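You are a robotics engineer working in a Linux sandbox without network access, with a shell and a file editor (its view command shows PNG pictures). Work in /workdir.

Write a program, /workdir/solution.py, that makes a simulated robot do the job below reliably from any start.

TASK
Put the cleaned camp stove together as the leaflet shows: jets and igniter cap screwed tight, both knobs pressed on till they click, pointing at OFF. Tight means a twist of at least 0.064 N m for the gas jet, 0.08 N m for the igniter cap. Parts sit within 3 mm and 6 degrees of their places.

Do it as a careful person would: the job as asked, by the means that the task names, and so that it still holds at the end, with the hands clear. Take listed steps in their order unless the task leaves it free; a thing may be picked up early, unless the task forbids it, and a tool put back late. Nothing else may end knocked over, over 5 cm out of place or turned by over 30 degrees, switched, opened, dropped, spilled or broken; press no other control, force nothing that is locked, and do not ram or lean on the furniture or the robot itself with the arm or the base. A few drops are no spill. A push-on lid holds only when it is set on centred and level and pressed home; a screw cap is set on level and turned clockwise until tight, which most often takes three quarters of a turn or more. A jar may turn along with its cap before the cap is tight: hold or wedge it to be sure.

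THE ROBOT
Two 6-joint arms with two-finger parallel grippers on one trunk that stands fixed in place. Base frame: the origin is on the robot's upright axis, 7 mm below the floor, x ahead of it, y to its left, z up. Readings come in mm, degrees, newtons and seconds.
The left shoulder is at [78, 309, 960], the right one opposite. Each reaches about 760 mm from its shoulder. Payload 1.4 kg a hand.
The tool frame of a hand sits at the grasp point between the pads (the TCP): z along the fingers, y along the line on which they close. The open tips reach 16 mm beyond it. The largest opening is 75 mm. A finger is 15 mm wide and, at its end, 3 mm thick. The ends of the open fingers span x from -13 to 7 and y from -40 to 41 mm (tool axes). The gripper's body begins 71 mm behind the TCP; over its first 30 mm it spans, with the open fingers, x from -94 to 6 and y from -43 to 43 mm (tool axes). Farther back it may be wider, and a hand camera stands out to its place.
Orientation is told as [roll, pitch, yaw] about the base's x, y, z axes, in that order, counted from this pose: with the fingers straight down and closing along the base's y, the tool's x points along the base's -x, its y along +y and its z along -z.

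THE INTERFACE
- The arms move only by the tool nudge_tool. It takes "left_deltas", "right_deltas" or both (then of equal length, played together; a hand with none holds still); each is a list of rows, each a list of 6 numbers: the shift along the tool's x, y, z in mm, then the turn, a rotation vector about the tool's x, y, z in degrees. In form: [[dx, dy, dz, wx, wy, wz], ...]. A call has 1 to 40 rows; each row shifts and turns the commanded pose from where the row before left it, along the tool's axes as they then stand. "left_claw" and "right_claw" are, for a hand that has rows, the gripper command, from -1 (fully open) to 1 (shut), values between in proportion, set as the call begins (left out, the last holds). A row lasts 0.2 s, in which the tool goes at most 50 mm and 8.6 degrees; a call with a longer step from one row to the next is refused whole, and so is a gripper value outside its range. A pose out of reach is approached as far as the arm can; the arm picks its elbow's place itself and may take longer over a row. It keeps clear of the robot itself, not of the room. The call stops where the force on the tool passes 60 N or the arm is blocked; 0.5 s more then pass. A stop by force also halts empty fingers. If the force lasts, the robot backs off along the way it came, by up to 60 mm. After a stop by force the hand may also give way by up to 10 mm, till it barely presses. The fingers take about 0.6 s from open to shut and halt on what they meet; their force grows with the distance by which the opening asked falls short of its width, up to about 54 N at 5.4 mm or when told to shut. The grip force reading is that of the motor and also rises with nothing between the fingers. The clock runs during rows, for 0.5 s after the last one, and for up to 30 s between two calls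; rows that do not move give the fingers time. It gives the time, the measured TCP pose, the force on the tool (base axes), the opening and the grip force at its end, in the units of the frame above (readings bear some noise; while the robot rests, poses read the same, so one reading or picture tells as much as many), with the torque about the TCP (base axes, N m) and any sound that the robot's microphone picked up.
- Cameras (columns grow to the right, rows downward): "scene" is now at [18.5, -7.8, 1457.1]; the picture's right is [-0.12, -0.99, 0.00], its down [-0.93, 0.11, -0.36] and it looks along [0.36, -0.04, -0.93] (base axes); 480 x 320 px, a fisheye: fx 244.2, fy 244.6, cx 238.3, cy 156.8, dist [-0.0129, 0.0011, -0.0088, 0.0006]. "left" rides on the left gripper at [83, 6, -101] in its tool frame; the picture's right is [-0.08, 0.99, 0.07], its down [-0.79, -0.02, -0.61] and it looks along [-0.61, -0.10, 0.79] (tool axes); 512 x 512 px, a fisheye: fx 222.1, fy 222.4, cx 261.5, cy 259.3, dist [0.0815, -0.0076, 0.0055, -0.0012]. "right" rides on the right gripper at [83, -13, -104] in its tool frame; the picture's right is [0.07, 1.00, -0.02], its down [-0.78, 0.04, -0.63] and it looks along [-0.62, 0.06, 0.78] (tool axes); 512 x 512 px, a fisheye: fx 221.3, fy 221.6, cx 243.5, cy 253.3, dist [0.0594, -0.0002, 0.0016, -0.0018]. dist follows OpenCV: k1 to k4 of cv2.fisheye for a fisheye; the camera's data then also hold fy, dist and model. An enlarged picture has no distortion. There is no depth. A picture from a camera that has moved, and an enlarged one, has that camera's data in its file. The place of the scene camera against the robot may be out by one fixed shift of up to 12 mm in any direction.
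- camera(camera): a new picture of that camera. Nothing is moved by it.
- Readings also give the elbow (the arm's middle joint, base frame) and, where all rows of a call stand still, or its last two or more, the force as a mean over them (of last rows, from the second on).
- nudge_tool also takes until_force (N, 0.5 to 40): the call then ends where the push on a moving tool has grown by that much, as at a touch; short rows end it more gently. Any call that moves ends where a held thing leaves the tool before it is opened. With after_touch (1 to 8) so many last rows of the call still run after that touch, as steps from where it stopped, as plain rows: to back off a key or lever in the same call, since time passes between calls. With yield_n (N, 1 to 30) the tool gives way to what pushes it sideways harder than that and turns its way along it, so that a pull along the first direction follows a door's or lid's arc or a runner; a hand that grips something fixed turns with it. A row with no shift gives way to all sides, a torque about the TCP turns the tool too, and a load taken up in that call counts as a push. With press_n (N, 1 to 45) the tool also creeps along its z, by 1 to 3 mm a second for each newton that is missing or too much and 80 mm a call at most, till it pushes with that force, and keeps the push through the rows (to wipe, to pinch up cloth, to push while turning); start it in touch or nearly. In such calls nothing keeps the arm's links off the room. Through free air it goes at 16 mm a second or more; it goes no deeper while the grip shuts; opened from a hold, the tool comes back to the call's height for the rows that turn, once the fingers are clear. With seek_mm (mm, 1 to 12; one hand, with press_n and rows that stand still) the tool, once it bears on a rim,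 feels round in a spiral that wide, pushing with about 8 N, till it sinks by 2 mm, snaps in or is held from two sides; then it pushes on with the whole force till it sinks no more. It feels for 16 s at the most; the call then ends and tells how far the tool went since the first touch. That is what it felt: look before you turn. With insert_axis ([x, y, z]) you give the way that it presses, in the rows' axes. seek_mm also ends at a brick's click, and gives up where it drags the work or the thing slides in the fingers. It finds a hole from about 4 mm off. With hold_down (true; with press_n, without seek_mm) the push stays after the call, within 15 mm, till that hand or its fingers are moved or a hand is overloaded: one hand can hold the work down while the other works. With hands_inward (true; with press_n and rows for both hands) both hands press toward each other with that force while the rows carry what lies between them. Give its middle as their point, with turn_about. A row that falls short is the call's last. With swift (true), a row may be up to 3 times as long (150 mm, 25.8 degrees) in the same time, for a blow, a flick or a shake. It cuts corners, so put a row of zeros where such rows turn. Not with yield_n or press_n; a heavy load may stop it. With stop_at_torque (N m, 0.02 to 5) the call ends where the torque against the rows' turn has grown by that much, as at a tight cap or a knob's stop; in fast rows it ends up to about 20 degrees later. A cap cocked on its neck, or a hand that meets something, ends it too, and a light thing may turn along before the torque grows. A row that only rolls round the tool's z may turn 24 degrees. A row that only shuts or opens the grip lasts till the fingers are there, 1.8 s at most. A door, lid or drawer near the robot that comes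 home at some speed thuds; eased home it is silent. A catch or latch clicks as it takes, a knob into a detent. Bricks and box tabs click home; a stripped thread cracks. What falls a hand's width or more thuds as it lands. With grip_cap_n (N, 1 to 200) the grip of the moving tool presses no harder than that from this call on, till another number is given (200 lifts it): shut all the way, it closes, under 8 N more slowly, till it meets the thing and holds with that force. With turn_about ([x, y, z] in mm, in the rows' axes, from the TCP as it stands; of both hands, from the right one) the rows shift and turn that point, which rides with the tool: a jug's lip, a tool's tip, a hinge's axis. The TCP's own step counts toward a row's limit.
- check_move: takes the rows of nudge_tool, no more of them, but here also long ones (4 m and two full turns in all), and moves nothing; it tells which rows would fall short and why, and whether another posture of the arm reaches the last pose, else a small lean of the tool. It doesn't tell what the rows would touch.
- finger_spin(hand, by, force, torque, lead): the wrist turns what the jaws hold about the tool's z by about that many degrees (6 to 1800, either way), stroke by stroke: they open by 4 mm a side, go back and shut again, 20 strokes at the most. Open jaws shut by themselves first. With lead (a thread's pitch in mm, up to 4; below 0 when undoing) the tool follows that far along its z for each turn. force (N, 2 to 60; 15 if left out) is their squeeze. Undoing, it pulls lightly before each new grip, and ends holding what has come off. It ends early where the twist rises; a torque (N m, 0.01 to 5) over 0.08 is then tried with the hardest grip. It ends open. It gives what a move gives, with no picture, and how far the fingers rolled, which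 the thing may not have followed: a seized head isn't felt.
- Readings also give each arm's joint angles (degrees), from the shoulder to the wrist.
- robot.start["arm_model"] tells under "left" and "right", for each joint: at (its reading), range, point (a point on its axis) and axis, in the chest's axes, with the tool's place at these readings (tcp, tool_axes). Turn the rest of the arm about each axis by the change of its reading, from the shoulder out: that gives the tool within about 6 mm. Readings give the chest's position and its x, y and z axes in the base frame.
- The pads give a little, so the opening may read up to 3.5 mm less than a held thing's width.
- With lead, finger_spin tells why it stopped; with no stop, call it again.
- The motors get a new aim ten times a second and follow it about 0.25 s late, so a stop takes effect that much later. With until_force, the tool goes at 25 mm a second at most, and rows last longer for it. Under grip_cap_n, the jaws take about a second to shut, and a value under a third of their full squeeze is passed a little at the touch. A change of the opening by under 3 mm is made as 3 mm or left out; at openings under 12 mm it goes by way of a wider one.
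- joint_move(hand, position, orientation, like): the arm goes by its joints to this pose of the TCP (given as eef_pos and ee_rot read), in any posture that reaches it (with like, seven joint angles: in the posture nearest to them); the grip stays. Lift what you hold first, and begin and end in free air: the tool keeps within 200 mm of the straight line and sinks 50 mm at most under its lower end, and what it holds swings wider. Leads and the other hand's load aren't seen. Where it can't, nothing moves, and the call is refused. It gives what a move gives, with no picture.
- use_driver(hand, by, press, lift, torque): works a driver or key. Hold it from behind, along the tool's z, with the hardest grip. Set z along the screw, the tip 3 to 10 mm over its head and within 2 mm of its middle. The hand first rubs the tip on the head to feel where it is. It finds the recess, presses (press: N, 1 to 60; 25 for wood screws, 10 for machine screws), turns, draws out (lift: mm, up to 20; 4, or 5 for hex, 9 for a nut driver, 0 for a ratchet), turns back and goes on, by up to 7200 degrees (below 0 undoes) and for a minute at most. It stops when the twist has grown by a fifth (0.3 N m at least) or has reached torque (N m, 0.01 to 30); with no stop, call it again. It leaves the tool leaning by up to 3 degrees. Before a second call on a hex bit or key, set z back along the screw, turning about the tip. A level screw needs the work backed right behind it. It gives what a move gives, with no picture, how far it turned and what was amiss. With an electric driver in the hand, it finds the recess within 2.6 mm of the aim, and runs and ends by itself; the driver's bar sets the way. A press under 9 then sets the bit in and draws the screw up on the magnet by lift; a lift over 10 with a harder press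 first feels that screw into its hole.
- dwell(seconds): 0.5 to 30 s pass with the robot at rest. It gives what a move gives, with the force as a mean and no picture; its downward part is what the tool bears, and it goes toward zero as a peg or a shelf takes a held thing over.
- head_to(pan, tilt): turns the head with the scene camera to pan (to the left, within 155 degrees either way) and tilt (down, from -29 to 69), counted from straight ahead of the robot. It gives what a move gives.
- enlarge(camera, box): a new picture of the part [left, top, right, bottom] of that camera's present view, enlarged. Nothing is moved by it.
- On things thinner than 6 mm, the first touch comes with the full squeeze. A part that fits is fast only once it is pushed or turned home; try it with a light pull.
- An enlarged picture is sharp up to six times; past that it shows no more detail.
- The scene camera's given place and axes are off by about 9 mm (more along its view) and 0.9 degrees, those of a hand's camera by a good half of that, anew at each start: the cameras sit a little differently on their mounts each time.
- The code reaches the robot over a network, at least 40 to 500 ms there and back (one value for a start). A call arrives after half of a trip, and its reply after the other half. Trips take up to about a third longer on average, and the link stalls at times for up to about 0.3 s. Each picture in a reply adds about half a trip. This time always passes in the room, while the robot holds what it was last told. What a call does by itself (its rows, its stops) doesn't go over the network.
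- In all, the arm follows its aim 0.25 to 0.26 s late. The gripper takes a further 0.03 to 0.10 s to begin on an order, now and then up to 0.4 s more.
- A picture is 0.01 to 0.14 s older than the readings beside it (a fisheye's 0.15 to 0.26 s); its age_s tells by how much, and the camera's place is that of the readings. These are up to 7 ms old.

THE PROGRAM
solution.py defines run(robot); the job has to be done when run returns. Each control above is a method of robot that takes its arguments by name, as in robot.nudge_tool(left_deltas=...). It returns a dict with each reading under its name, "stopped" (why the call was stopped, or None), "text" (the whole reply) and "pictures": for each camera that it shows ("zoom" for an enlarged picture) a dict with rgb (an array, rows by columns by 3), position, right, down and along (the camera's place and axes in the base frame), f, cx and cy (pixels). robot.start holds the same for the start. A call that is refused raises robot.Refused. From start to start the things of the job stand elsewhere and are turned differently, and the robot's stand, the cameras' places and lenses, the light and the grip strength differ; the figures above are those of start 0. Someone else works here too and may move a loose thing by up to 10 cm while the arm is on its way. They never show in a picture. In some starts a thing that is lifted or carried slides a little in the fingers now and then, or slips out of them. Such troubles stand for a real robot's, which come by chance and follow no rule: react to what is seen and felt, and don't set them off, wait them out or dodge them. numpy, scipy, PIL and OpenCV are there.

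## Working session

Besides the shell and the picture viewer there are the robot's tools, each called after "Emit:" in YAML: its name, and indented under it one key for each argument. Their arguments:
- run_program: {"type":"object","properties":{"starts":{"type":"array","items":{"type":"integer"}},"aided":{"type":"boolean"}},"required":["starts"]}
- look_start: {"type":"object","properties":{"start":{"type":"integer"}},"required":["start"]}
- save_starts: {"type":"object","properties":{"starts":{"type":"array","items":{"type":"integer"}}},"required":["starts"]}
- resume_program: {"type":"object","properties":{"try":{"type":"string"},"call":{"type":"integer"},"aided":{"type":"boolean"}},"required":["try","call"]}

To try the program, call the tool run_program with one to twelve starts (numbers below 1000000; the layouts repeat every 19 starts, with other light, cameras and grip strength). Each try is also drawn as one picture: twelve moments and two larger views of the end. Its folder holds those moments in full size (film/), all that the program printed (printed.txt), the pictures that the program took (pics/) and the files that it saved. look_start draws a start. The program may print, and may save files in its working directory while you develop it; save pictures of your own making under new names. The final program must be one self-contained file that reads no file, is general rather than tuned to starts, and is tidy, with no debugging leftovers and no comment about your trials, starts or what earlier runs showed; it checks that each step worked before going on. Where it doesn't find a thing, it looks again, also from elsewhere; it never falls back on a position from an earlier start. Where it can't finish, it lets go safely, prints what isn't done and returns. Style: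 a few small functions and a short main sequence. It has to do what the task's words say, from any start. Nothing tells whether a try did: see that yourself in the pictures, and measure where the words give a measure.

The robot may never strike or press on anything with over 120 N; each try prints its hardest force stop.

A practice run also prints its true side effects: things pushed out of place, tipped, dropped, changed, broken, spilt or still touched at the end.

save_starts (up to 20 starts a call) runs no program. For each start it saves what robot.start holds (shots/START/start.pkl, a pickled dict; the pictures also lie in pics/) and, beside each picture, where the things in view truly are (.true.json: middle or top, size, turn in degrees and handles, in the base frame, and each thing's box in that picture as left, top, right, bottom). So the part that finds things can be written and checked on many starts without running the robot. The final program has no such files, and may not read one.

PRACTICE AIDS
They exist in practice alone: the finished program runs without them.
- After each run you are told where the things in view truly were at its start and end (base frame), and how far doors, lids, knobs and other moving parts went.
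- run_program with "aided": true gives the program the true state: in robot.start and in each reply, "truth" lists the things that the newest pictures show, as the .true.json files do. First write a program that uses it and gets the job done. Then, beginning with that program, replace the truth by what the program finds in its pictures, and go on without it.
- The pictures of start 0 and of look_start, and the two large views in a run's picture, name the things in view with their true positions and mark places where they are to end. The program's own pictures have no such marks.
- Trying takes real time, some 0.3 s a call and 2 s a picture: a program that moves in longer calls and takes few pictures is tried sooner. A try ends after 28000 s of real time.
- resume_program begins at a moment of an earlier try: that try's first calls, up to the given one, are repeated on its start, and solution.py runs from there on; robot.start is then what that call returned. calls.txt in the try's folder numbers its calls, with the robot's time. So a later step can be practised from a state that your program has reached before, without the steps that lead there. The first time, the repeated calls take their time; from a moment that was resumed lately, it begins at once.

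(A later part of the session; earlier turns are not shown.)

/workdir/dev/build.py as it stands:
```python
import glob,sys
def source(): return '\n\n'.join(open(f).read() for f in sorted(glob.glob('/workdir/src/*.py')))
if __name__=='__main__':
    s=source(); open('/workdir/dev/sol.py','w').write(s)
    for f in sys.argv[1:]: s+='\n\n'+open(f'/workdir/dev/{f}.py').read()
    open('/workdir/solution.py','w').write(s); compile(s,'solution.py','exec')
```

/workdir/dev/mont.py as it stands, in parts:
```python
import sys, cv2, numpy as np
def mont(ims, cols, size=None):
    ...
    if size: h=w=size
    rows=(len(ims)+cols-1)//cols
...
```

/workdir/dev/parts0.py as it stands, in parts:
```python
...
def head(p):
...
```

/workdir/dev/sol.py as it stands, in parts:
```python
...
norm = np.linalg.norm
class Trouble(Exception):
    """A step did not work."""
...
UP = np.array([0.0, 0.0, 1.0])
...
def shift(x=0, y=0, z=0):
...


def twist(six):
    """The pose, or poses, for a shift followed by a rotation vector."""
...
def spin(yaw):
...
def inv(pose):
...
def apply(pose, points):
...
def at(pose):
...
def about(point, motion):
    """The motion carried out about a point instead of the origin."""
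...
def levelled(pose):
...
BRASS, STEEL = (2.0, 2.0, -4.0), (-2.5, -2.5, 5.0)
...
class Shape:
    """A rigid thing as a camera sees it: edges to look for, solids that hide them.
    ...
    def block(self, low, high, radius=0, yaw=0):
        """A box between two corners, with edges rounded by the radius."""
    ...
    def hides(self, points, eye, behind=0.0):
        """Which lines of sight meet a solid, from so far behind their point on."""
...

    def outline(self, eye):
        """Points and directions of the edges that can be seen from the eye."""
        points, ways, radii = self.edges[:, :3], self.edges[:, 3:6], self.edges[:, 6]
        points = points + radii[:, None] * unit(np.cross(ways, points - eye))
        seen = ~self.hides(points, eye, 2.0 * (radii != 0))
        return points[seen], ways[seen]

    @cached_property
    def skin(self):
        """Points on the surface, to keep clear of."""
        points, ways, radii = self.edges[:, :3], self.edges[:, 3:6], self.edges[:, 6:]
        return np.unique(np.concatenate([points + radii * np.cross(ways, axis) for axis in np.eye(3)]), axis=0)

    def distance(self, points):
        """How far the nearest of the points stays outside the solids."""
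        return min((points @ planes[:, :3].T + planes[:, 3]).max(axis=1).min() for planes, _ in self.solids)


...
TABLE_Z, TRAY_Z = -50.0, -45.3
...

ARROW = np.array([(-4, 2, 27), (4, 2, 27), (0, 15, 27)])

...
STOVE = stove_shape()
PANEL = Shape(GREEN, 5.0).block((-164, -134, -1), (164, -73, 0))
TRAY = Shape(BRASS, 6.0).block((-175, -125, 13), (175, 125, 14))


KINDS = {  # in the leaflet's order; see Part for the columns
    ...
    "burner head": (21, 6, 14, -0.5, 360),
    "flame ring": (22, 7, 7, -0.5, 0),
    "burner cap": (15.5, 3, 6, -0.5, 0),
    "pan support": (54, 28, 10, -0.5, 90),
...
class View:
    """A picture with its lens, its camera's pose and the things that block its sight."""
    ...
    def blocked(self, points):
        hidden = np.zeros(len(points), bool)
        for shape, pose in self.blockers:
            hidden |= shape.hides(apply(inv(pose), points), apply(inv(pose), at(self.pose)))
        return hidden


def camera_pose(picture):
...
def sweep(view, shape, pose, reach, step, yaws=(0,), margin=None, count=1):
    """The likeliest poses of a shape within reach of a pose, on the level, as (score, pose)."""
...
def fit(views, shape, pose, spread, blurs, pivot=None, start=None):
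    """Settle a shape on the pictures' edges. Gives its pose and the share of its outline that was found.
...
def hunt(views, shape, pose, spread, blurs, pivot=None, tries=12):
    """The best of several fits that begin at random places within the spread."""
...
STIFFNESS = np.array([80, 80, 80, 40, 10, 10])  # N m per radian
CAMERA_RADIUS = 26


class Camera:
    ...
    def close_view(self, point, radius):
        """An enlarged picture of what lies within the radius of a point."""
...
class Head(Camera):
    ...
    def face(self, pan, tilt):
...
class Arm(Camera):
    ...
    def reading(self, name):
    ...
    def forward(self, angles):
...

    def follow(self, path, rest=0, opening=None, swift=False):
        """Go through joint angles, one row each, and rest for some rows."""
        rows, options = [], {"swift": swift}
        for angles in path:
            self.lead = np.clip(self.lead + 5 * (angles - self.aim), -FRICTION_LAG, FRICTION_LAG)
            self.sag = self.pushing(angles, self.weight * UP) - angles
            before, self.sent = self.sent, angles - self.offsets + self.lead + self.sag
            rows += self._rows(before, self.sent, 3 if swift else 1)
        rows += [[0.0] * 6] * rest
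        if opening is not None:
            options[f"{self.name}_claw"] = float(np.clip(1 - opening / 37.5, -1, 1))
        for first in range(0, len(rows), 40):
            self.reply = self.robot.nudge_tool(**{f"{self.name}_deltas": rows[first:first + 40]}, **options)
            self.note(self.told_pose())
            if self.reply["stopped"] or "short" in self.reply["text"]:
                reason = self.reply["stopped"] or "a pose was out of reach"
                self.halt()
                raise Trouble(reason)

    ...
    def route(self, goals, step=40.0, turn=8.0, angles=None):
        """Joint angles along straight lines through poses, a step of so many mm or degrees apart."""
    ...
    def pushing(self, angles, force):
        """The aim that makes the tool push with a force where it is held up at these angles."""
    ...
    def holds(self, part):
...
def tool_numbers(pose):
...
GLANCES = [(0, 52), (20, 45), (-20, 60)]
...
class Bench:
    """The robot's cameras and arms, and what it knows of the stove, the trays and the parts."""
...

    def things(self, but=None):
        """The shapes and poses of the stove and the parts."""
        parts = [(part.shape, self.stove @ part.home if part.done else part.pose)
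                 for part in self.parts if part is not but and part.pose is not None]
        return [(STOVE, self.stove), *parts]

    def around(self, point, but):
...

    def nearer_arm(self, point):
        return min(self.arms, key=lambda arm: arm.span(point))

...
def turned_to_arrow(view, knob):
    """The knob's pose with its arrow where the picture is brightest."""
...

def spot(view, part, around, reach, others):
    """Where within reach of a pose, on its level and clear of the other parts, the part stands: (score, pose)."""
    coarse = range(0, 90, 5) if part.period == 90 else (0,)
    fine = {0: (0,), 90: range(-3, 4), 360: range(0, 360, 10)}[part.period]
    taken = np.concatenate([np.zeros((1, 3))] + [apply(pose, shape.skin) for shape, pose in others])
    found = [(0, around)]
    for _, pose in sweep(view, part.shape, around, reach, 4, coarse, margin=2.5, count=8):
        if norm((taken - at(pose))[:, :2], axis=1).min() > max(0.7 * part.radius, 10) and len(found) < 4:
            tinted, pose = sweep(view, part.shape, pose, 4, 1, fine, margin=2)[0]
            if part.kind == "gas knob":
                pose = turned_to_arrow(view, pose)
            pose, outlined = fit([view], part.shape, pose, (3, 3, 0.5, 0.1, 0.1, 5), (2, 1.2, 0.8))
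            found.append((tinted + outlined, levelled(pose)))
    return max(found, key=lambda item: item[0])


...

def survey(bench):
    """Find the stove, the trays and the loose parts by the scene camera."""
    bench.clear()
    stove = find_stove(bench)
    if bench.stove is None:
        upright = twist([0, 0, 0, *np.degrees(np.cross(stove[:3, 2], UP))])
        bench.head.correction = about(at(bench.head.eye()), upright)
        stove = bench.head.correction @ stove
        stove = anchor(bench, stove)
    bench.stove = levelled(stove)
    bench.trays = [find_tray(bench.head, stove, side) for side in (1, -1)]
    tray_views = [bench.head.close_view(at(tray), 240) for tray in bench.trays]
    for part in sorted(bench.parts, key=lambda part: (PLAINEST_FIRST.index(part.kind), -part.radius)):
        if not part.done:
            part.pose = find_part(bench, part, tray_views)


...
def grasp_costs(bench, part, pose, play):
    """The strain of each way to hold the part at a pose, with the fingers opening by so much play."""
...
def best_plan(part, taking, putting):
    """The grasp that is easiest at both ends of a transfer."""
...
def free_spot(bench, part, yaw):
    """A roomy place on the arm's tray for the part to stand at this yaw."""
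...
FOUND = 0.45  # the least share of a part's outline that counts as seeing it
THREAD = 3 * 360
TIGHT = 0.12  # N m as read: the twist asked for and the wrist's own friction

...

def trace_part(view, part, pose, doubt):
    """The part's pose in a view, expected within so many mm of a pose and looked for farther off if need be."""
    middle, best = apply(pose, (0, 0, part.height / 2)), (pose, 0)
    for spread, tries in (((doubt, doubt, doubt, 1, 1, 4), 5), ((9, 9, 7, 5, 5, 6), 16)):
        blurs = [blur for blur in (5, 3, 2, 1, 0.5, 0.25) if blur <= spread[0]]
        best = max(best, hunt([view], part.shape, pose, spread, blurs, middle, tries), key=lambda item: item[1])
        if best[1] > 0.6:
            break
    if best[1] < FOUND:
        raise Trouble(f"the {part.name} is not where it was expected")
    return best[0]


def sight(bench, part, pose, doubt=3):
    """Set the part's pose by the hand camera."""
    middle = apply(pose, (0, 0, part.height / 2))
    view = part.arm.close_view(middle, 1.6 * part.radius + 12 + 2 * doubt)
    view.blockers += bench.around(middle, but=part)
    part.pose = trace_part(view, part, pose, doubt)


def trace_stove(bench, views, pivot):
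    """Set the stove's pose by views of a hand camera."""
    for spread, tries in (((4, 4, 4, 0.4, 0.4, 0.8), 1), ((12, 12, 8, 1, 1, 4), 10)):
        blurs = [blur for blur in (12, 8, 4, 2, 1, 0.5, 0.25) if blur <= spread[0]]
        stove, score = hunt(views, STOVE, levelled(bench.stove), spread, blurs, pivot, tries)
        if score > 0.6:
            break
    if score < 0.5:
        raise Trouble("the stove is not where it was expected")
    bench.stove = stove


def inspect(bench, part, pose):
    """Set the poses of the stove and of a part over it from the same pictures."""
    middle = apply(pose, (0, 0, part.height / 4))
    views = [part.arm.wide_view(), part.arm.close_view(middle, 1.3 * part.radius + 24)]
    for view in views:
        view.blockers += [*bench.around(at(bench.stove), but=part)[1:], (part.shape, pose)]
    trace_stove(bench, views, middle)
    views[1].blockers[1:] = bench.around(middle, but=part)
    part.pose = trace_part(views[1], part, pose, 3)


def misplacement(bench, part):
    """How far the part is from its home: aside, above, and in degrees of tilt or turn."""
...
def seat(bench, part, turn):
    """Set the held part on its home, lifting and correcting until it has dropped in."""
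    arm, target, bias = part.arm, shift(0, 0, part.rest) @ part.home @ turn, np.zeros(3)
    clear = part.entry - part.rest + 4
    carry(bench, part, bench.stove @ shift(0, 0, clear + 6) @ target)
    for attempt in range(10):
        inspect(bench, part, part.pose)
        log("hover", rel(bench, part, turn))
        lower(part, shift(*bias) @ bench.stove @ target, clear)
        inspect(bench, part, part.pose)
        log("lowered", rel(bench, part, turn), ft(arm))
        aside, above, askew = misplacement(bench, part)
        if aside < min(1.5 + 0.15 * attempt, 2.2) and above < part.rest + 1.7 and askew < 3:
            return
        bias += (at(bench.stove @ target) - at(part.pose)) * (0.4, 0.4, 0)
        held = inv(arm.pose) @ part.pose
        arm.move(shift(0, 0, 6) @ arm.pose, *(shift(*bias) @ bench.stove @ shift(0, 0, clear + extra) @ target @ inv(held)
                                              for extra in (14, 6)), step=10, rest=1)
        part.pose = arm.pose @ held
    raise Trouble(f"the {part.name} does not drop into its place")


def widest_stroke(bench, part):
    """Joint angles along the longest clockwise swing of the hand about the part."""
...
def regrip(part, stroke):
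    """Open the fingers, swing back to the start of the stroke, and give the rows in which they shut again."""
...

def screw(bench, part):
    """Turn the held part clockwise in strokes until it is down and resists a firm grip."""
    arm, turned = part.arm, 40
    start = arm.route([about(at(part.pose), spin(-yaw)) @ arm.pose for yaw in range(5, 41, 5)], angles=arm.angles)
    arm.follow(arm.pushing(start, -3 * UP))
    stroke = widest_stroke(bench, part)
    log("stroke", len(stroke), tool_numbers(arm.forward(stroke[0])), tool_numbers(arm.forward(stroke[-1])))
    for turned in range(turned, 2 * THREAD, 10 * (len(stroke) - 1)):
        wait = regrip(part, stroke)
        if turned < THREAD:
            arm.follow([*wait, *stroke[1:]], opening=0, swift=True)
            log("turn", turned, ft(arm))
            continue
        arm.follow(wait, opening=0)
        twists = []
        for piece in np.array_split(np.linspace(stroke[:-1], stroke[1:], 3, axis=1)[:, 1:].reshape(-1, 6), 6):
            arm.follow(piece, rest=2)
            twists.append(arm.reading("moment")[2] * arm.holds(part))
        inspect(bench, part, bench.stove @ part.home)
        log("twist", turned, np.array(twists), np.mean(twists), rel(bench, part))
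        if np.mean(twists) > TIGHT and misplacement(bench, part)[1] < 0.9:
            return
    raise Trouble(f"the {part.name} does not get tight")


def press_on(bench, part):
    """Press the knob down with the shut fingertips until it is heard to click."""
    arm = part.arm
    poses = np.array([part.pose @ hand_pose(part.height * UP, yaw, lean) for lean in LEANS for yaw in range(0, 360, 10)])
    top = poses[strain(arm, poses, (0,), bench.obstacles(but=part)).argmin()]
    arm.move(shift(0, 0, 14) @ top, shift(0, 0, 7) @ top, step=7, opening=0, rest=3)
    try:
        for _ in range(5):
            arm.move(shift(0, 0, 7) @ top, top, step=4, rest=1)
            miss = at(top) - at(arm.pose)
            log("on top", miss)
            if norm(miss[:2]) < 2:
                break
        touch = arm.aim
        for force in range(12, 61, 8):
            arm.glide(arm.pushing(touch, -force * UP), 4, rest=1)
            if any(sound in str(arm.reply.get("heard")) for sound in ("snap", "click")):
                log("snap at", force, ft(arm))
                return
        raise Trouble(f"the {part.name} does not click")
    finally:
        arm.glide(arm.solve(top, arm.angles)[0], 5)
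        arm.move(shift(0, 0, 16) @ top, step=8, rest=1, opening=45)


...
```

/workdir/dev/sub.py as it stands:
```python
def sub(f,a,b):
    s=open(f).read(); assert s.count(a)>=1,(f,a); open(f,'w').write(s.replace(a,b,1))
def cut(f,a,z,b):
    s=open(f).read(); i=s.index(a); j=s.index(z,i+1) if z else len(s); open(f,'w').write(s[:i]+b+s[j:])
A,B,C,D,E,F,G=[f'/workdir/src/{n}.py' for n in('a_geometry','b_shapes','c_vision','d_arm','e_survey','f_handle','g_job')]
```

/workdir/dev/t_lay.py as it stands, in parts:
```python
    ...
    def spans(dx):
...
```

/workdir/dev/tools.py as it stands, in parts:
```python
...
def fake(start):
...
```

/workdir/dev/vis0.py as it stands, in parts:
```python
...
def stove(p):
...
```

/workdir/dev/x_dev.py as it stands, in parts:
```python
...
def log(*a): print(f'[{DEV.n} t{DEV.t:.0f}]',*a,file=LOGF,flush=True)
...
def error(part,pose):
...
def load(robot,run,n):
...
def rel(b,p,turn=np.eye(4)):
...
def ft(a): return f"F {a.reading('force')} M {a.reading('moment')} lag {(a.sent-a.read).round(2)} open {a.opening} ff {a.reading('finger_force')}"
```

View /tmp/m.png

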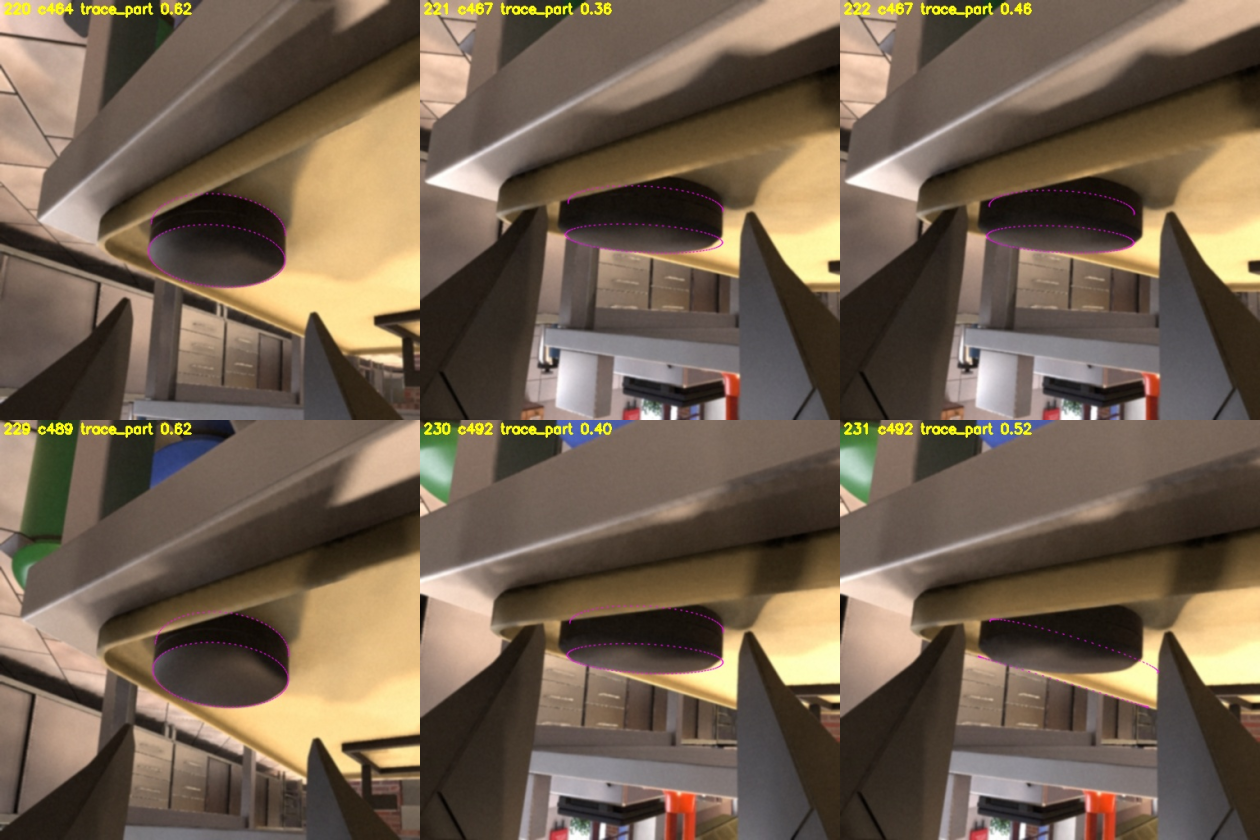

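```bash
cd /workdir && cat > /tmp/e.py <<'EOF'
from sub import *
sub(B,'''TRAY = Shape(BRASS, 6.0).block((-175, -125, 13), (175, 125, 14))
''','''TRAY = Shape(BRASS, 6.0).block((-175, -125, 13), (175, 125, 14))
TRAY_WALLS = tray_walls_shape()
''')
sub(B,'''ARROW = np''','''def tray_walls_shape():
    walls = Shape(BRASS, 6.0)
    for yaw, (x, y) in zip(range(0, 360, 90), 2 * [(175, 125), (125, 175)]):
        walls.block((x - 5, -y, 0), (x, y, 15), yaw=yaw)
    return walls


ARROW = np''')
sub(B,'"flame ring": (22, 7, 7,','"flame ring": (22, 9, 7,')
sub(B,'"burner cap": (15.5, 3, 6,','"burner cap": (15.5, 4, 6,')
cut(E,'    def things(self','    def nearer_arm','''    def placed(self, but=None):
        """The shapes and poses of the parts."""
        return [(part.shape, self.stove @ part.home if part.done else part.pose)
                for part in self.parts if part is not but and part.pose is not None]

    def things(self, but=None):
        return [(STOVE, self.stove), *((TRAY_WALLS, tray) for tray in self.trays), *self.placed(but)]

    def obstacles(self, but=None):
        return np.concatenate([apply(pose, shape.skin) for shape, pose in self.things(but)])

    def floor(self, point):
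        """The height of the stove's top, of a tray's bottom or of the table, whichever is under a point."""
        levels = [(STOVE, self.stove, 0), *((TRAY, tray, TRAY_Z) for tray in self.trays)]
        under = [z for shape, pose, z in levels if shape.spans(apply(inv(pose), point))]
        return at(self.stove)[2] + max(under, default=TABLE_Z)

''')
sub(B,'''    def distance(self, points):''','''    def spans(self, point):
        return (self.skin.min(axis=0) < point)[:2].all() and (point < self.skin.max(axis=0))[:2].all()

    def distance(self, points):''')
cut(E,'def spot(','def survey','''def spot(bench, view, part, around, reach):
    """Where within reach of a pose, on its level and clear of the other parts, the part stands: (score, pose)."""
    coarse = range(0, 90, 5) if part.period == 90 else (0,)
    fine = {0: (0,), 90: range(-3, 4), 360: range(0, 360, 10)}[part.period]
    taken = np.concatenate([np.zeros((1, 3))] + [apply(pose, shape.skin) for shape, pose in bench.placed(but=part)])
    found = [(0, around)]
    for _, pose in sweep(view, part.shape, around, reach, 4, coarse, margin=2.5, count=8):
        if norm((taken - at(pose))[:, :2], axis=1).min() > max(0.7 * part.radius, 10) and len(found) < 4:
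            tinted, pose = sweep(view, part.shape, pose, 4, 1, fine, margin=2)[0]
            if part.kind == "gas knob":
                pose = turned_to_arrow(view, pose)
            pose, outlined = fit([view], part.shape, pose, (3, 3, 0.1, 0.1, 0.1, 5), (2, 1.2, 0.8))
            found.append((tinted + outlined, levelled(pose)))
    return max(found, key=lambda item: item[0])


def find_part(bench, part, tray_views):
    """Look for a part where it was, then on the trays, then on the stove and the table from several sides."""
    def places():
        if part.pose is not None:
            last, home = levelled(part.pose), at(bench.stove @ part.home)
            last[2, 3] = home[2] if norm(at(last) - home) < 20 else bench.floor(at(last))
            yield [(bench.head.close_view(at(last), 200), last, 12)]
        yield [(view, tray @ shift(0, 0, TRAY_Z - TABLE_Z), 172) for view, tray in zip(tray_views, bench.trays)]
        for pan, tilt in GLANCES:
            bench.head.face(pan, tilt)
            floors = [bench.stove, bench.stove @ shift(0, 0, TABLE_Z), *bench.trays]
            yield [(bench.head.close_view(at(floor), 280), floor, 230) for floor in floors]

    for group in places():
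        score, pose = max((spot(bench, view, part, floor, reach) for view, floor, reach in group),
                          key=lambda item: item[0])
        log("spot", part.name, round(score, 2), error(part, pose))
        if score > 1.05:
            return pose
    raise Trouble(f"the {part.name} is not in sight")


''')
cut(F,'def trace_part','def trace_stove','''def trace_part(view, part, pose, doubt):
    """The part's pose in a view, expected within so many mm of a pose and looked for farther off if need be."""
    middle, blurs = apply(pose, (0, 0, part.height / 2)), np.array([5, 3, 2, 1, 0.5, 0.25])
    near, score = hunt([view], part.shape, pose, (doubt, doubt, doubt, 1, 1, 4), blurs[blurs <= doubt], middle, 5)
    if score < 0.6:
        far, far_score = hunt([view], part.shape, pose, (9, 9, 7, 5, 5, 6), blurs, middle, 16)
        if far_score > max(score, FOUND) + 0.08:
            return far
    if score < FOUND:
        raise Trouble(f"the {part.name} is not where it was expected")
    return near


def sight(bench, part, pose, doubt=3):
    """Set the part's pose by the hand camera."""
    view = part.arm.close_view(apply(pose, (0, 0, part.height / 2)), 1.6 * part.radius + 12 + 2 * doubt)
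    view.blockers += bench.things(but=part)
    part.pose = trace_part(view, part, pose, doubt)


''')
sub(F,'view.blockers += [*bench.around(at(bench.stove), but=part)[1:], (part.shape, pose)]','view.blockers += [*bench.placed(but=part), (part.shape, pose)]')
sub(F,'views[1].blockers[1:] = bench.around(middle, but=part)','views[1].blockers[1:] = bench.things(but=part)')
sub(F,'''        if aside < min(1.5 + 0.15 * attempt, 2.2) and above < part.rest + 1.7 and askew < 3:''','''        play = min(1.5 + 0.15 * attempt, 2.2) if part.kind == "burner cap" else 2.6
        if aside < play and above < max(part.rest + 1.7, 3) and askew < 3:''')
cut(F,'def screw(','def press_on','''def resists(part, path):
    """Whether the held part withstands a tight twist as the hand goes along a path."""
    twists = []
    for angles in path:
        part.arm.follow([angles], rest=2)
        twists.append(part.arm.reading("moment")[2] * part.arm.holds(part))
    log("twist", np.array(twists), ft(part.arm))
    return np.percentile(twists, 70) > TIGHT


def screw(bench, part):
    """Turn the held part clockwise in strokes until it is down and tight. The squeeze limits the twist."""
    arm = part.arm
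    start = arm.route([about(at(part.pose), spin(-yaw)) @ arm.pose for yaw in range(5, 41, 5)], angles=arm.angles)
    arm.follow(arm.pushing(start, -3 * UP))
    stroke = widest_stroke(bench, part)
    swing = 10 * (len(stroke) - 1)
    log("stroke", len(stroke), tool_numbers(arm.forward(stroke[0])), tool_numbers(arm.forward(stroke[-1])))
    for turned in range(30, 2 * THREAD, swing):
        wait, squeeze = regrip(part, stroke), 32 if turned < THREAD + swing else FULL_SQUEEZE
        with suppress(Trouble):
            if turned >= THREAD:
                arm.follow(wait, opening=0, squeeze=squeeze)
                if resists(part, np.linspace(stroke[0], stroke[3], 6)[1:]):
                    inspect(bench, part, bench.stove @ part.home)
                    log("tight", turned, rel(bench, part))
                    if misplacement(bench, part)[1] < 1:
                        return
                arm.follow(stroke[4:], swift=True)
            else:
                arm.follow([*wait, *stroke[1:]], opening=0, squeeze=squeeze, swift=True)
            log("turn", turned, ft(arm))
    raise Trouble(f"the {part.name} does not get tight")


''')
sub(F,'TIGHT = 0.12','TIGHT = 0.13')
sub(D,'def follow(self, path, rest=0, opening=None, swift=False):','def follow(self, path, rest=0, opening=None, squeeze=FULL_SQUEEZE, swift=False):')
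sub(D,'''            options[f"{self.name}_claw"] = float(np.clip(1 - opening / 37.5, -1, 1))''','''            options.update({f"{self.name}_claw": float(np.clip(1 - opening / 37.5, -1, 1)), "grip_cap_n": squeeze})''')
sub(D,'CAMERA_RADIUS = 26\n','CAMERA_RADIUS = 26\nFULL_SQUEEZE = 200\n')
sub(C,'''        for shape, pose in self.blockers:
            hidden |= shape.hides(apply(inv(pose), points), apply(inv(pose), at(self.pose)))
''','''        for shape, pose in self.blockers:
            ends = apply(inv(pose), np.r_[points, [at(self.pose)]])
            if shape.overlaps(ends):
                hidden |= shape.hides(ends[:-1], ends[-1])
''')
sub(B,'''    def spans(self, point):
        return (self.skin.min(axis=0) < point)[:2].all() and (point < self.skin.max(axis=0))[:2].all()
''','''    @cached_property
    def bounds(self):
        return self.skin.min(axis=0), self.skin.max(axis=0)

    def overlaps(self, points):
        """Whether the box round the points meets the box round the shape."""
        return (self.bounds[0] < points.max(axis=0)).all() and (points.min(axis=0) < self.bounds[1]).all()
''')
sub(E,'shape.spans(apply(inv(pose), point))','shape.overlaps(apply(inv(pose), [point - 500 * UP, point + 500 * UP]))')
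EOF
PYTHONPATH=dev python3 /tmp/e.py && python3 dev/build.py x_dev x_a && grep -n "around(" src/*.py; cat dev/t_lay.py; cat dev/tools.py; python3 dev/t_lay.py
```

```text
from tools import *
for s in range(19):
    T=[]
    for f in glob.glob(f'../shots/{s}/pics/*.true.json'):
        j=json.load(open(f)); j=j if isinstance(j,list) else j['things']
        for t in j:
            if not any(t['name']==u['name'] and t['centre']==u['centre'] for u in T): T.append(t)
    if s==0: print(T[0],T[3],[t['name'] for t in T])
    S=true_pose([t for t in T if t['name']=='camp stove'][0]); L,R=np.array([60,300]),np.array([60,-300])
    def spans(dx):
        p=lambda x,y:apply(S,(x,y,0))[:2]-(dx,0); d=lambda a,q:norm(q-a)
        kn=min(max(d(L,p(x,-106)),d(R,p(-x,-106))) for x in(82,-82))
        return np.array([d(L,p(-82,0)),d(R,p(82,0)),d(L,p(0,-106)),kn])
    need=[next(dx for dx in range(0,300,5) if spans(dx).max()<lim) for lim in(640,620,600)]
    tr=[t for t in T if 'tray' in t['name']]
    front=apply(S,[(x,y,0) for x in(-165,165) for y in(-135,72)])[:,0].min()
    print(s,np.round(untwist(S)[[0,1,5]]),np.round(spans(0)),need,'front',round(front),[(t['centre'][:2],t['yaw']) for t in tr],[t['name'] for t in T if not any(k in t['name'] for k in('tray','stove','burner','ring','knob','support','igniter','jet'))])
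import sys,pickle,glob,time
sys.path.insert(0,'/workdir/dev')
import build
exec(compile(build.source(),'sol','exec'))
from mont import mont
np.set_printoptions(precision=2,suppress=True,linewidth=180)
def draw(view,items,scale=1,col=(255,0,255),img=None):
    if img is None: img=cv2.resize(np.uint8(np.clip(view.rgb,0,255)),None,fx=scale,fy=scale,interpolation=cv2.INTER_CUBIC)[...,::-1].copy()
    for shape,pose in items:
        p,w=shape.outline(apply(inv(pose),at(view.pose))); P=apply(pose,p); W=w@pose[:3,:3].T
        ok=view.covers(view.project(P))&~view.blocked(P); P,W=P[ok],W[ok]
        uv=view.project(P); t=unit(view.project(P+.05*W)-uv)*1.0
        for u,d in zip((uv+.5)*scale-.5,t):
            cv2.line(img,tuple(np.round((u-d)*16).astype(int)),tuple(np.round((u+d)*16).astype(int)),col,1,cv2.LINE_AA,4)
    return img
def true_pose(t):
    n=t['name']; P=shift(t['centre'][0],t['centre'][1],t['foot_top_z'][0])@spin(t['yaw'])
    if n=='camp stove': return P@shift(0,18.3,50)
    if 'head' in n: return P@shift(-3.5,-3.5,0)
    return P
import json
def loadpic(f):
    d=json.load(open(f[:-4]+'.json')); d['rgb']=cv2.imread(f)[...,::-1]; return d
def fake(start):
    class R: pass
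    R.start=pickle.load(open(f'/workdir/shots/{start}/start.pkl','rb')); return RTraceback (most recent call last):
  File "/workdir/dev/t_lay.py", line 8, in <module>
    if s==0: print(T[0],T[3],[t['name'] for t in T])
                   ~^^^
IndexError: list index out of range
```

```bash
cd /workdir/dev && python3 t_lay.py | tail -19 | cut -c1-200; cd .. ; cat > dev/t_sm.py <<'EOF'
from tools import *
import tools
R=fake(7); b=Bench(R)
d,x=pickle.load(open('/workdir/runs/023_start7/state_461.pkl','rb'))
for o,y in zip(b.arms+[b.head],d): vars(o).update(y)
b.stove=x['stove']; b.trays=x['trays']
for p,(pose,dn,a) in zip(b.parts,x['parts']): p.pose=pose; p.done=dn; p.arm=b.arms[a]
print([round(b.floor(at(p.pose))-at(b.stove)[2],1) for p in b.parts], b.floor(np.array([300,0,800.]))-at(b.stove)[2])
p=b.parts[7]; t=time.time(); print(best_plan(p,grasp_costs(b,p,p.pose,14),grasp_costs(b,p,b.stove@p.home,9)).cost,time.time()-t)
v=View(R.start['pictures']['scene'],camera_pose(R.start['pictures']['scene']),b.things(but=p))
print(v.blocked(apply(p.pose,p.shape.skin)).mean(), v.blocked(np.zeros((0,3))), at(free_spot(b,p,0)))
EOF
cd dev && python3 t_sm.py
```

```text
0 [568. -31.  13.] [553. 654. 687. 640.] [65, 90, 120] front 391 [([560.0, -370.0], -92.0), ([594.0, 232.0], -85.0)] []
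1 [ 506. -132.  -97.] [575. 445. 540. 487.] [0, 0, 0] front 352 [([483.0, -444.0], -97.0), ([550.0, 171.0], -97.0)] []
2 [ 647.  -82. -162.] [754. 544. 621. 682.] [135, 160, 185] front 448 [] []
3 [599. -15. -93.] [591. 572. 533. 493.] [0, 0, 0] front 456 [([560.0, -324.0], -93.0)] []
4 [538. 110.   1.] [439. 695. 563. 634.] [70, 100, 125] front 371 [([530.0, -247.0], -86.0), ([512.0, 362.0], -87.0)] []
5 [528. -78. -92.] [556. 486. 521. 468.] [0, 0, 0] front 388 [([528.0, -385.0], -92.0), ([535.0, 232.0], -92.0)] []
6 [ 574. -118.  -96.] [622. 516. 577. 529.] [0, 5, 30] front 423 [([536.0, -425.0], -96.0), ([597.0, 192.0], -96.0)] []
7 [564. 124. -85.] [506. 615. 440. 525.] [0, 0, 20] front 415 [([523.0, 428.0], -85.0), ([581.0, -190.0], -88.0)] []
8 [565.   3. -85.] [543. 558. 504. 459.] [0, 0, 0] front 416 [([527.0, 314.0], -84.0)] []
9 [537.  37. 179.] [618. 520. 504. 595.] [0, 0, 25] front 370 [([529.0, -238.0], -101.0), ([540.0, 362.0], -91.0)] []
10 [624. -41.   1.] [591. 696. 721. 666.] [110, 140, 165] front 457 [([574.0, 255.0], -92.0)] []
11 [531.  20. -85.] [505. 534. 466. 437.] [0, 0, 0] front 382 [([551.0, 334.0], -84.0), ([568.0, -287.0], -84.0)] []
12 [571. 102. -84.] [516. 611. 457. 517.] [0, 0, 15] front 420 [([523.0, 411.0], -84.0), ([586.0, -205.0], -84.0)] []
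13 [532.  84. -88.] [488. 563. 427. 474.] [0, 0, 0] front 392 [([550.0, 393.0], -89.0), ([594.0, -226.0], -89.0)] []
14 [536. -88. -89.] [565. 495. 537. 480.] [0, 0, 0] front 398 [([546.0, 222.0], -90.0), ([545.0, -398.0], -90.0)] []
15 [ 614.  -94. -177.] [746. 513. 620. 691.] [130, 155, 180] front 442 [] []
16 [570.  36. -86.] [536. 575. 487. 479.] [0, 0, 0] front 424 [([540.0, 345.0], -86.0), ([584.0, -273.0], -86.0)] []
17 [597.  28. -93.] [574. 587. 507. 496.] [0, 0, 0] front 454 [([560.0, -276.0], -93.0), ([604.0, 338.0], -95.0)] []
18 [573. -56. -88.] [580. 541. 544. 491.] [0, 0, 0] front 433 [([574.0, -367.0], -88.0), ([553.0, 252.0], -88.0)] []
[np.float64(0.0), np.float64(0.0), np.float64(0.0), np.float64(0.0), np.float64(0.0), np.float64(0.0), np.float64(-45.3), np.float64(-45.3), np.float64(-45.3), np.float64(-45.3), np.float64(-45.3), np.float64(-45.3), np.float64(-45.3)] -50.0
9.096640300388213 0.17332911491394043
0.03773584905660377 [] [ 463.81 -263.11  748.14]
```

Emit:
run_program:
  starts: [26,3]
  aided: true

```text
start 26: the program ran to its end; ended at 737 s after 436 calls; force stops 0; side effects: none; picture: runs/024_start26/film.png
truly, at the start (base frame, mm): camp stove middle [546.0, 122.0, 781.0], turned -85.0 degrees; small burner head middle [474.0, 434.0, 758.0], turned 64.0 degrees; small flame ring middle [421.0, 392.0, 759.0], turned -120.0 degrees; small burner cap middle [387.0, 481.0, 756.0], turned -43.0 degrees; pan support middle [599.0, 393.0, 775.0], turned -101.0 degrees; large burner head middle [548.0, -207.0, 758.0], turned 163.0 degrees; large flame ring middle [471.0, -180.0, 759.0], turned -89.0 degrees; large burner cap middle [446.0, -275.0, 756.0], turned 82.0 degrees; pan support middle [660.0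, -170.0, 775.0], turned 101.0 degrees; gas knob middle [392.0, 330.0, 761.0], turned -119.0 degrees; gas jet middle [521.0, -93.0, 756.0], turned 19.0 degrees; gas knob middle [435.0, -114.0, 761.0], turned -9.0 degrees; igniter cap middle [465.0, 516.0, 758.0], turned 82.0 degrees; beige parts tray middle [523.0, 428.0, 750.0], turned -85.0 degrees; beige parts tray middle [581.0, -190.0, 750.0], turned -88.0 degrees
truly, at the end (base frame, mm): camp stove middle [545.0, 122.0, 781.0], turned -85.0 degrees; small burner head middle [560.0, 201.0, 803.0], turned -85.0 degrees; small flame ring middle [556.0, 205.0, 818.0], turned -151.0 degrees; small burner cap middle [557.0, 205.0, 831.0], turned -64.0 degrees; pan support middle [557.0, 206.0, 820.0], turned -85.0 degrees; large burner head middle [574.0, 39.0, 803.0], turned -83.0 degrees; large flame ring middle [571.0, 42.0, 818.0], turned -102.0 degrees; large burner cap middle [571.0, 42.0, 831.0], turned 155.0 degrees; pan support middle [570.0, 41.0, 820.0], turned 95.0 degrees; gas knob middle [451.0, 196.0, 807.0], turned -85.0 degrees; gas knob middle [465.0, 33.0, 807.0], turned -85.0 degrees; igniter cap middle [458.0, 115.0, 803.0], turned 11.0 degrees; beige parts tray middle [523.0, 428.0, 750.0], turned -85.0 degrees

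start 3: the program ran to its end; ended at 880 s after 541 calls; force stops 0; side effects: none; picture: runs/024_start3/film.png
truly, at the start (base frame, mm): camp stove middle [581.0, -14.0, 786.0], turned -93.0 degrees; small burner head middle [551.0, 266.0, 764.0], turned 75.0 degrees; small flame ring middle [456.0, 352.0, 764.0], turned 78.0 degrees; small burner cap middle [441.0, 285.0, 761.0], turned 79.0 degrees; pan support middle [677.0, 294.0, 780.0], turned -6.0 degrees; large burner head middle [509.0, -333.0, 764.0], turned -65.0 degrees; large flame ring middle [430.0, -295.0, 764.0], turned 116.0 degrees; large burner cap middle [418.0, -385.0, 761.0], turned 60.0 degrees; pan support middle [645.0, -322.0, 780.0], turned 72.0 degrees; gas knob middle [438.0, 215.0, 767.0], turned -107.0 degrees; gas knob middle [430.0, -232.0, 767.0], turned -122.0 degrees; igniter cap middle [547.0, 357.0, 763.0], turned 129.0 degrees; beige parts tray middle [560.0, -324.0, 755.0], turned -93.0 degrees
truly, at the end (base frame, mm): camp stove middle [603.0, -79.0, 786.0], turned -101.0 degrees; small burner head middle [610.0, 148.0, 760.0], turned 40.0 degrees; small flame ring middle [548.0, -145.0, 821.0], turned -142.0 degrees; small burner cap middle [555.0, -156.0, 822.0], turned -142.0 degrees; pan support middle [612.0, 151.0, 804.0], turned -8.0 degrees; large burner head middle [607.0, -167.0, 809.0], turned -99.0 degrees; large flame ring middle [605.0, -163.0, 823.0], turned 101.0 degrees; large burner cap middle [605.0, -163.0, 836.0], turned 89.0 degrees; pan support middle [639.0, -368.0, 780.0], turned 68.0 degrees; gas jet middle [637.0, -2.0, 811.0], turned -101.0 degrees; gas knob middle [438.0, 215.0, 767.0], turned -107.0 degrees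; gas knob middle [431.0, -263.0, 767.0], turned -128.0 degrees; igniter cap middle [547.0, 357.0, 764.0], turned 129.0 degrees; beige parts tray middle [553.0, -371.0, 755.0], turned -98.0 degrees; beige parts tray middle [590.0, 295.0, 755.0], turned -93.0 degrees
FAILED the stove is not where it was expected
```

```bash
cd /workdir; dev/L 024_start26 | grep -E 'twist|tight|LEFT|TROUBLE|snap|on top|TEXT|STOP' | cut -c1-150; echo; dev/L 024_start3 | grep -v -E 'STATE|\] turn|spot' | cut -c1-190 | sed -n '/PLAN large pan/,$p;/PLAN small pan/,$p' | uniq | head -70
```

```text
[98 t191] twist [0.24 0.27 0.21 0.3  0.22] F [5.2 3.7 0.8] M [-0.06  0.07  0.22] lag [ 0.39 -0.94  0.42  0.07  1.19  1.81] open 13.0 ff 30.6
[100 t191] tight 1150 gap [-0.8  0.5 -0.2  0.1  0.1  0.3] true [ 0.9 -0.5 -0.2 86. ] sc [0.59 0.7 ]
[104 t197] LEFT large gas jet gap [-0.4  0.2 -0.2 -0.1  0.2  0.3] true [ 0.9 -0.5 -0.2 87. ] sc [0.61 0.66]
[139 t283] twist [0.29 0.25 0.24 0.31 0.3 ] F [ 2.2 -0.3  2.2] M [0.03 0.11 0.3 ] lag [ 0.16  0.25 -0.35 -0.65  0.08 -2.29] open 13.0 ff 30.4
[141 t283] tight 1170 gap [-0.5  0.5 -0.5  0.2  0.1  0. ] true [ 0.4  0.9 -0.2 33. ] sc [0.63 0.65]
[145 t287] LEFT small gas jet gap [-0.2  0.2  0.1  0.4  0.2 -0.5] true [ 0.4  0.9 -0.2 33. ] sc [0.62 0.69]
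[146 t292] STOPOVER inf 6.640897916086658 2.373183438898497 [ 522.53 -240.85  747.69   -0.     -0.   -150.  ]
[178 t339] LEFT large burner head gap [-0.2  0.9 -0.8 -0.1  0.1  0. ] true [-0.4 -1.1  0.   0. ] sc [0.64 0.64]
[197 t371] LEFT small burner head gap [ 0.9  0.2 -0.8  0.1  0.3 -0.1] true [1.2 1.  0.  0. ] sc [0.67 0.64]
[216 t398] LEFT large flame ring gap [-0.1  1.  -0.8 -0.2 -0.   0.1] true [  0.9  -0.5  -0.7 -16. ] sc [0.57 0.68]
[241 t432] LEFT small flame ring gap [ 0.1 -0.1 -2.2 -0.2  0.4 -0.3] true [  0.3  -0.1  -0.7 -66. ] sc [0.65 0.68]
[242 t436] STOPOVER 8.397314125641884 8.94757722591162 7.817964255996671 [ 463.21 -262.78  747.69    0.      0.    120.  ]
[262 t462] LEFT large burner cap gap [-0.6  0.9  0.   0.9  0.3  0.3] true [  -0.     0.6   -0.7 -120. ] sc [0.54 0.51]
[281 t487] LEFT small burner cap gap [-0.4 -0.  -0.4 -0.3  0.  -0.1] true [ 0.4  0.9 -0.7 21. ] sc [0.7  0.73]
[300 t514] LEFT large pan support gap [ 0.4  0.2 -1.1 -0.1 -0.   0.1] true [   0.9   -0.5    0.  -180. ] sc [0.67 0.64]
[321 t544] LEFT small pan support gap [-0.6  1.2 -1.   0.  -0.1  0.2] true [0.4 0.9 0.  0. ] sc [0.68 0.66]
[323 t549] TROUBLE the igniter cap is not where it was expected
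[371 t646] twist [0.48 0.47 0.54 0.52 0.53] F [-4.1  1.  -0.2] M [-0.11 -0.24  0.53] lag [ 0.73  0.53  0.09 -0.15  0.48 -3.4 ] open 24.8 ff 29.7
[373 t646] tight 1170 gap [-0.8  0.3  0.1  0.1  0.1  0.5] true [-0.6  0.4  0.  96. ] sc [0.66 0.65]
[377 t650] LEFT igniter cap gap [-0.7  0.2  0.4  0.1  0.1 -0.5] true [-0.6  0.4  0.  96. ] sc [0.58 0.58]
[398 t684] on top [-0.46 -0.12 -0.18]
[401 t689]   TEXT nudge_tool heard: snap
[401 t689] snap at 28 F [-7.9 -7.7 31.6] M [ 0.06 -0.04  0.04] lag [ 0.18  9.72  4.87  7.31  1.7  -0.15] open 0.0 ff 45.9
[405 t692] LEFT large gas knob gap [ 0.4 -0.9  1.1 -0.1  0.1  1. ] true [-0.3  0.2  0.   0. ] sc [0.6  0.69]
[426 t722] on top [-2.66  0.29 -2.15]
[427 t724] on top [ 0.15  0.6  -0.43]
[431 t730]   TEXT nudge_tool heard: snap
[431 t730] snap at 36 F [-1.2  1.  34.3] M [ 0.02 -0.11 -0.03] lag [ 0.37  9.5   5.77  1.35 -0.13  0.13] open 0.0 ff 40.4
[435 t734] LEFT small gas knob gap [-0.5 -0.4  0.8 -0.1  0.1  0.1] true [0.1 0.5 0.  0. ] sc [0.72 0.72]

[294 t502] PLAN small pan support 3.0 [621.76 298.24 798.5    0.   -30.    -5.46] [548.46  71.58 843.58  -0.14 -30.13  -2.89]
[299 t510] seen small pan support [-1.9  3.6 -0.2  0.8  0.5] to go [-2.81  2.74 -2.34]
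[301 t512] seen small pan support [-2.2  3.8  0.1  0.8  0.4] to go [2.98 1.35 6.54]
[303 t514] seen small pan support [-2.1  3.9  0.1  0.8  0.4] to go [-0.21  0.18  0.52]
[306 t517] held 5.9 [-2.   2.3  5.8  0.1  1.8] vs plan [ 0.74  0.09  0.77 -0.46 -0.39  0.37]
[309 t520] hover gap [-78.9   1.4  49.8   0.2   9.4   6.8] true [-73.3   1.6  39.   97. ] sc [0.62 0.67]
[312 t530] lowered gap [-82.   13.7  29.8   3.2  10.    6.9] true [-81.6   8.2  19.   97. ] sc [0.54 0.68] F [-5.7 19.4 18.7] M [-0.47 -0.02  0.35] lag [  6.57   5.6    1.84 -10.97 -18.75   
[315 t541] hover gap [-79.1  -3.7  46.3  -0.8  13.8  10.2] true [-72.   -3.3  31.  100. ] sc [0.64 0.68]
[318 t549] TROUBLE the stove is not where it was expected
[329 t572] stove [np.float64(0.33), np.float64(0.69)]
[338 t572] PLAN small pan support 3.4 [569.53 257.71 798.52   0.   -35.    -0.7 ] [562.86   6.82 843.84   0.   -35.    -7.35]
[343 t589] seen small pan support [-2.   3.8 -0.6  0.6  0.5] to go [-1.48  1.5   0.1 ]
[346 t592] held 5.9 [-2.3  3.6  5.7  0.1  2.6] vs plan [ 0.31  2.03 -0.02 -0.18 -0.11  0.26]
[349 t596] hover gap [  2.  -17.8   5.4  -3.8   0.4  -1.2] true [  2. -15.   1.  88.] sc [0.65 0.68]
[352 t600] lowered gap [ -0.4 -14.8   2.8  -2.3   0.    0.1] true [ -0.3 -12.3   0.   90. ] sc [0.65 0.7 ] F [-5.3  1.8  3.3] M [-0.43 -0.34  0.02] lag [-0.52  0.73  0.35 -6.18  1.33 -0.36] 
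[355 t604] hover gap [ -2.6 -14.8   6.5  -4.6   1.2  -0.5] true [ -2.5 -11.5   0.   89. ] sc [0.65 0.67]
[358 t608] lowered gap [ -1.  -14.5   3.8  -3.3   0.2   0.1] true [ -1.3 -12.4   0.   90. ] sc [0.65 0.68] F [-6.   0.7  7.9] M [-0.47 -0.44  0.19] lag [-0.8   1.64 -0.18 -8.34  1.37 -1.33] 
[361 t612] hover gap [ -2.2 -14.9   7.3  -5.6   1.1  -0.3] true [ -1.3 -12.4   0.   89. ] sc [0.65 0.68]
[364 t616] lowered gap [ -1.7 -14.5   5.7  -4.3   0.8   0.1] true [ -1.4 -13.9   0.   90. ] sc [0.65 0.69] F [-9.8  1.6  9.1] M [-0.49 -0.52  0.27] lag [ -1.01   1.94   0.87 -11.8    1.51  -
[367 t621] hover gap [ -2.5 -14.4   8.7  -6.4   1.6  -0.2] true [ -1.6 -12.9   0.   90. ] sc [0.66 0.67]
[370 t625] lowered gap [ -2.3 -14.6   6.8  -5.1   1.    0. ] true [ -1.4 -13.9   0.   90. ] sc [0.63 0.68] F [-18.5   5.5  11. ] M [-0.52 -0.63  0.37] lag [ -1.23   2.82   0.47 -14.07   1.43
[373 t630] hover gap [ -2.2 -14.4   9.5  -7.1   1.7  -0.2] true [ -1.6 -12.9   0.   90. ] sc [0.68 0.66]
[376 t635] lowered gap [ -0.2 -15.7   3.1  -3.1   0.1   0.7] true [ -0.4 -15.4   0.   91. ] sc [0.66 0.68] F [-17.3   8.9   7. ] M [-0.68 -0.48 -0.3 ] lag [ -0.71   2.44   0.1  -12.09   2.2 
[379 t643] hover gap [ -0.8 -14.7  -0.4  -0.   -0.1  -0.1] true [ -0.4 -15.4   0.   90. ] sc [0.55 0.67]
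[380 t649]   TEXT nudge_tool left hand out of reach, approached as far as the arm can: row 11 (row 11: joint 4 at its end (1 is at the shoulder); short by 17.0 mm and 5.0 degrees) / stops so
[381 t650]   TEXT joint_move stops so far: 1
[381 t650] TROUBLE stopped in row 12 (left hand): the arm was blocked; the commanded pose is now the measured one
[382 t655]   TEXT nudge_tool stops so far: 1
[383 t658]   TEXT nudge_tool stops so far: 1
[384 t659]   TEXT nudge_tool stops so far: 1
[385 t662]   TEXT nudge_tool stops so far: 1
[386 t663]   TEXT nudge_tool stops so far: 1
[387 t666]   TEXT nudge_tool stops so far: 1
[388 t669]   TEXT nudge_tool stops so far: 1
[389 t670]   TEXT head_to stops so far: 1
[392 t670] stove [np.float64(0.33), np.float64(0.66)]
[401 t670] PLAN small pan support 3.6 [578.59 274.47 798.94  -0.   -35.   -11.14] [582.18   7.82 844.27   0.   -35.   -11.23]
[402 t679]   TEXT nudge_tool stops so far: 1
[404 t681]   TEXT nudge_tool stops so far: 1
[405 t683]   TEXT nudge_tool stops so far: 1
[406 t683] seen small pan support [-1.9  1.5 -0.3 -0.2  0.4] to go [-0.67  0.36 -1.12]
[407 t685]   TEXT nudge_tool stops so far: 1
[408 t687]   TEXT nudge_tool stops so far: 1
[409 t687] held 5.9 [-1.6  3.2  5.5 -0.2  2.3] vs plan [ 0.41  0.83 -1.07 -0.08 -0.24  0.16]
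[410 t691]   TEXT nudge_tool stops so far: 1
[412 t691] hover gap [  2.5 -12.4  20.   -2.    1.1  -0.6] true [  3.2 -11.2  18.   89. ] sc [0.68 0.66]
[413 t695]   TEXT nudge_tool stops so far: 1
[415 t695] lowered gap [-2.4 14.1 20.4  3.6  1.   0.2] true [-1.6 13.3 16.  90. ] sc [0.66 0.66] F [ 1.2 -1.3  4.2] M [ 0.5  -0.08  0.04] lag [-0.48  1.71  0.6  -0.15 -1.77  1.42] open 5.9 f
[416 t698]   TEXT nudge_tool stops so far: 1
[418 t698] hover gap [-4.8 -6.9 19.7 -0.4  1.2  0.1] true [-4.  -5.5 19.  90. ] sc [0.67 0.66]
[419 t702]   TEXT nudge_tool stops so far: 1
[421 t702] lowered gap [-2.1  3.3 20.1  3.   1.2  0.4] true [-0.5  2.3 16.  90. ] sc [0.66 0.66] F [-3.1  1.   2.8] M [ 0.5  -0.17  0.07] lag [-0.02  1.93  0.14  0.26 -2.84  1.29] open 5.9 f
[422 t706]   TEXT nudge_tool stops so far: 1
[424 t706] hover gap [ -2.5 -14.7  19.9  -1.5   1.1  -0.5] true [ -1.5 -13.1  18.   89. ] sc [0.69 0.65]
[425 t710]   TEXT nudge_tool stops so far: 1
[427 t710] lowered gap [ 0.5  6.8 20.7  3.5  0.6  0.4] true [ 0.9  5.7 17.  90. ] sc [0.68 0.67] F [-1.5  0.3  2.8] M [ 0.52 -0.1   0.07] lag [-0.09  1.8   0.72 -0.21 -2.26  1.34] open 5.9 f
[428 t713]   TEXT nudge_tool stops so far: 1
[430 t713] hover gap [ -0.3 -11.4  20.   -0.5   0.8  -0.2] true [  1.  -10.6  19.   89. ] sc [0.65 0.66]
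[431 t717]   TEXT nudge_tool stops so far: 1
[433 t717] lowered gap [ 0.4  0.  20.1  3.1  1.1 -0. ] true [ 1.1 -0.4 16.  90. ] sc [0.67 0.67] F [-4.7  2.6  4.6] M [ 0.62 -0.25  0.05] lag [-0.22  1.65  0.72  0.17 -2.29  1.53] open 5.9 f
[434 t721]   TEXT nudge_tool stops so far: 1
[436 t721] hover gap [ -1.4 -18.1  20.1  -2.    1.1  -0.6] true [  0.  -15.9  18.   89. ] sc [0.69 0.66]
[437 t725]   TEXT nudge_tool stops so far: 1
[439 t725] lowered gap [-0.9  5.5 20.7  4.   0.5  0.5] true [ 0.1  4.5 16.  90. ] sc [0.67 0.67] F [-1.2 -0.1  4.2] M [ 0.53 -0.14  0.06] lag [-0.25  1.57  1.15 -0.39 -2.12  1.28] open 5.9 f
[440 t728]   TEXT nudge_tool stops so far: 1
[442 t728] hover gap [ -4.  -15.9  19.5  -0.9   1.4   0. ] true [ -3.3 -14.5  18.   90. ] sc [0.68 0.65]
[443 t732]   TEXT nudge_tool stops so far: 1
[445 t732] lowered gap [ 0.5 -1.1 20.1  3.   0.9  0.1] true [ 1.3 -1.4 16.  90. ] sc [0.67 0.67] F [ 0.5 -1.6  4.4] M [ 0.58 -0.19  0.11] lag [ 0.    1.74  0.76 -0.31 -2.45  1.56] open 5.9 f
[446 t736]   TEXT nudge_tool stops so far: 1
[448 t736] hover gap [ -0.3 -21.   20.1  -1.7   1.2  -0.4] true [  0.8 -19.8  18.   89. ] sc [0.68 0.66]
```

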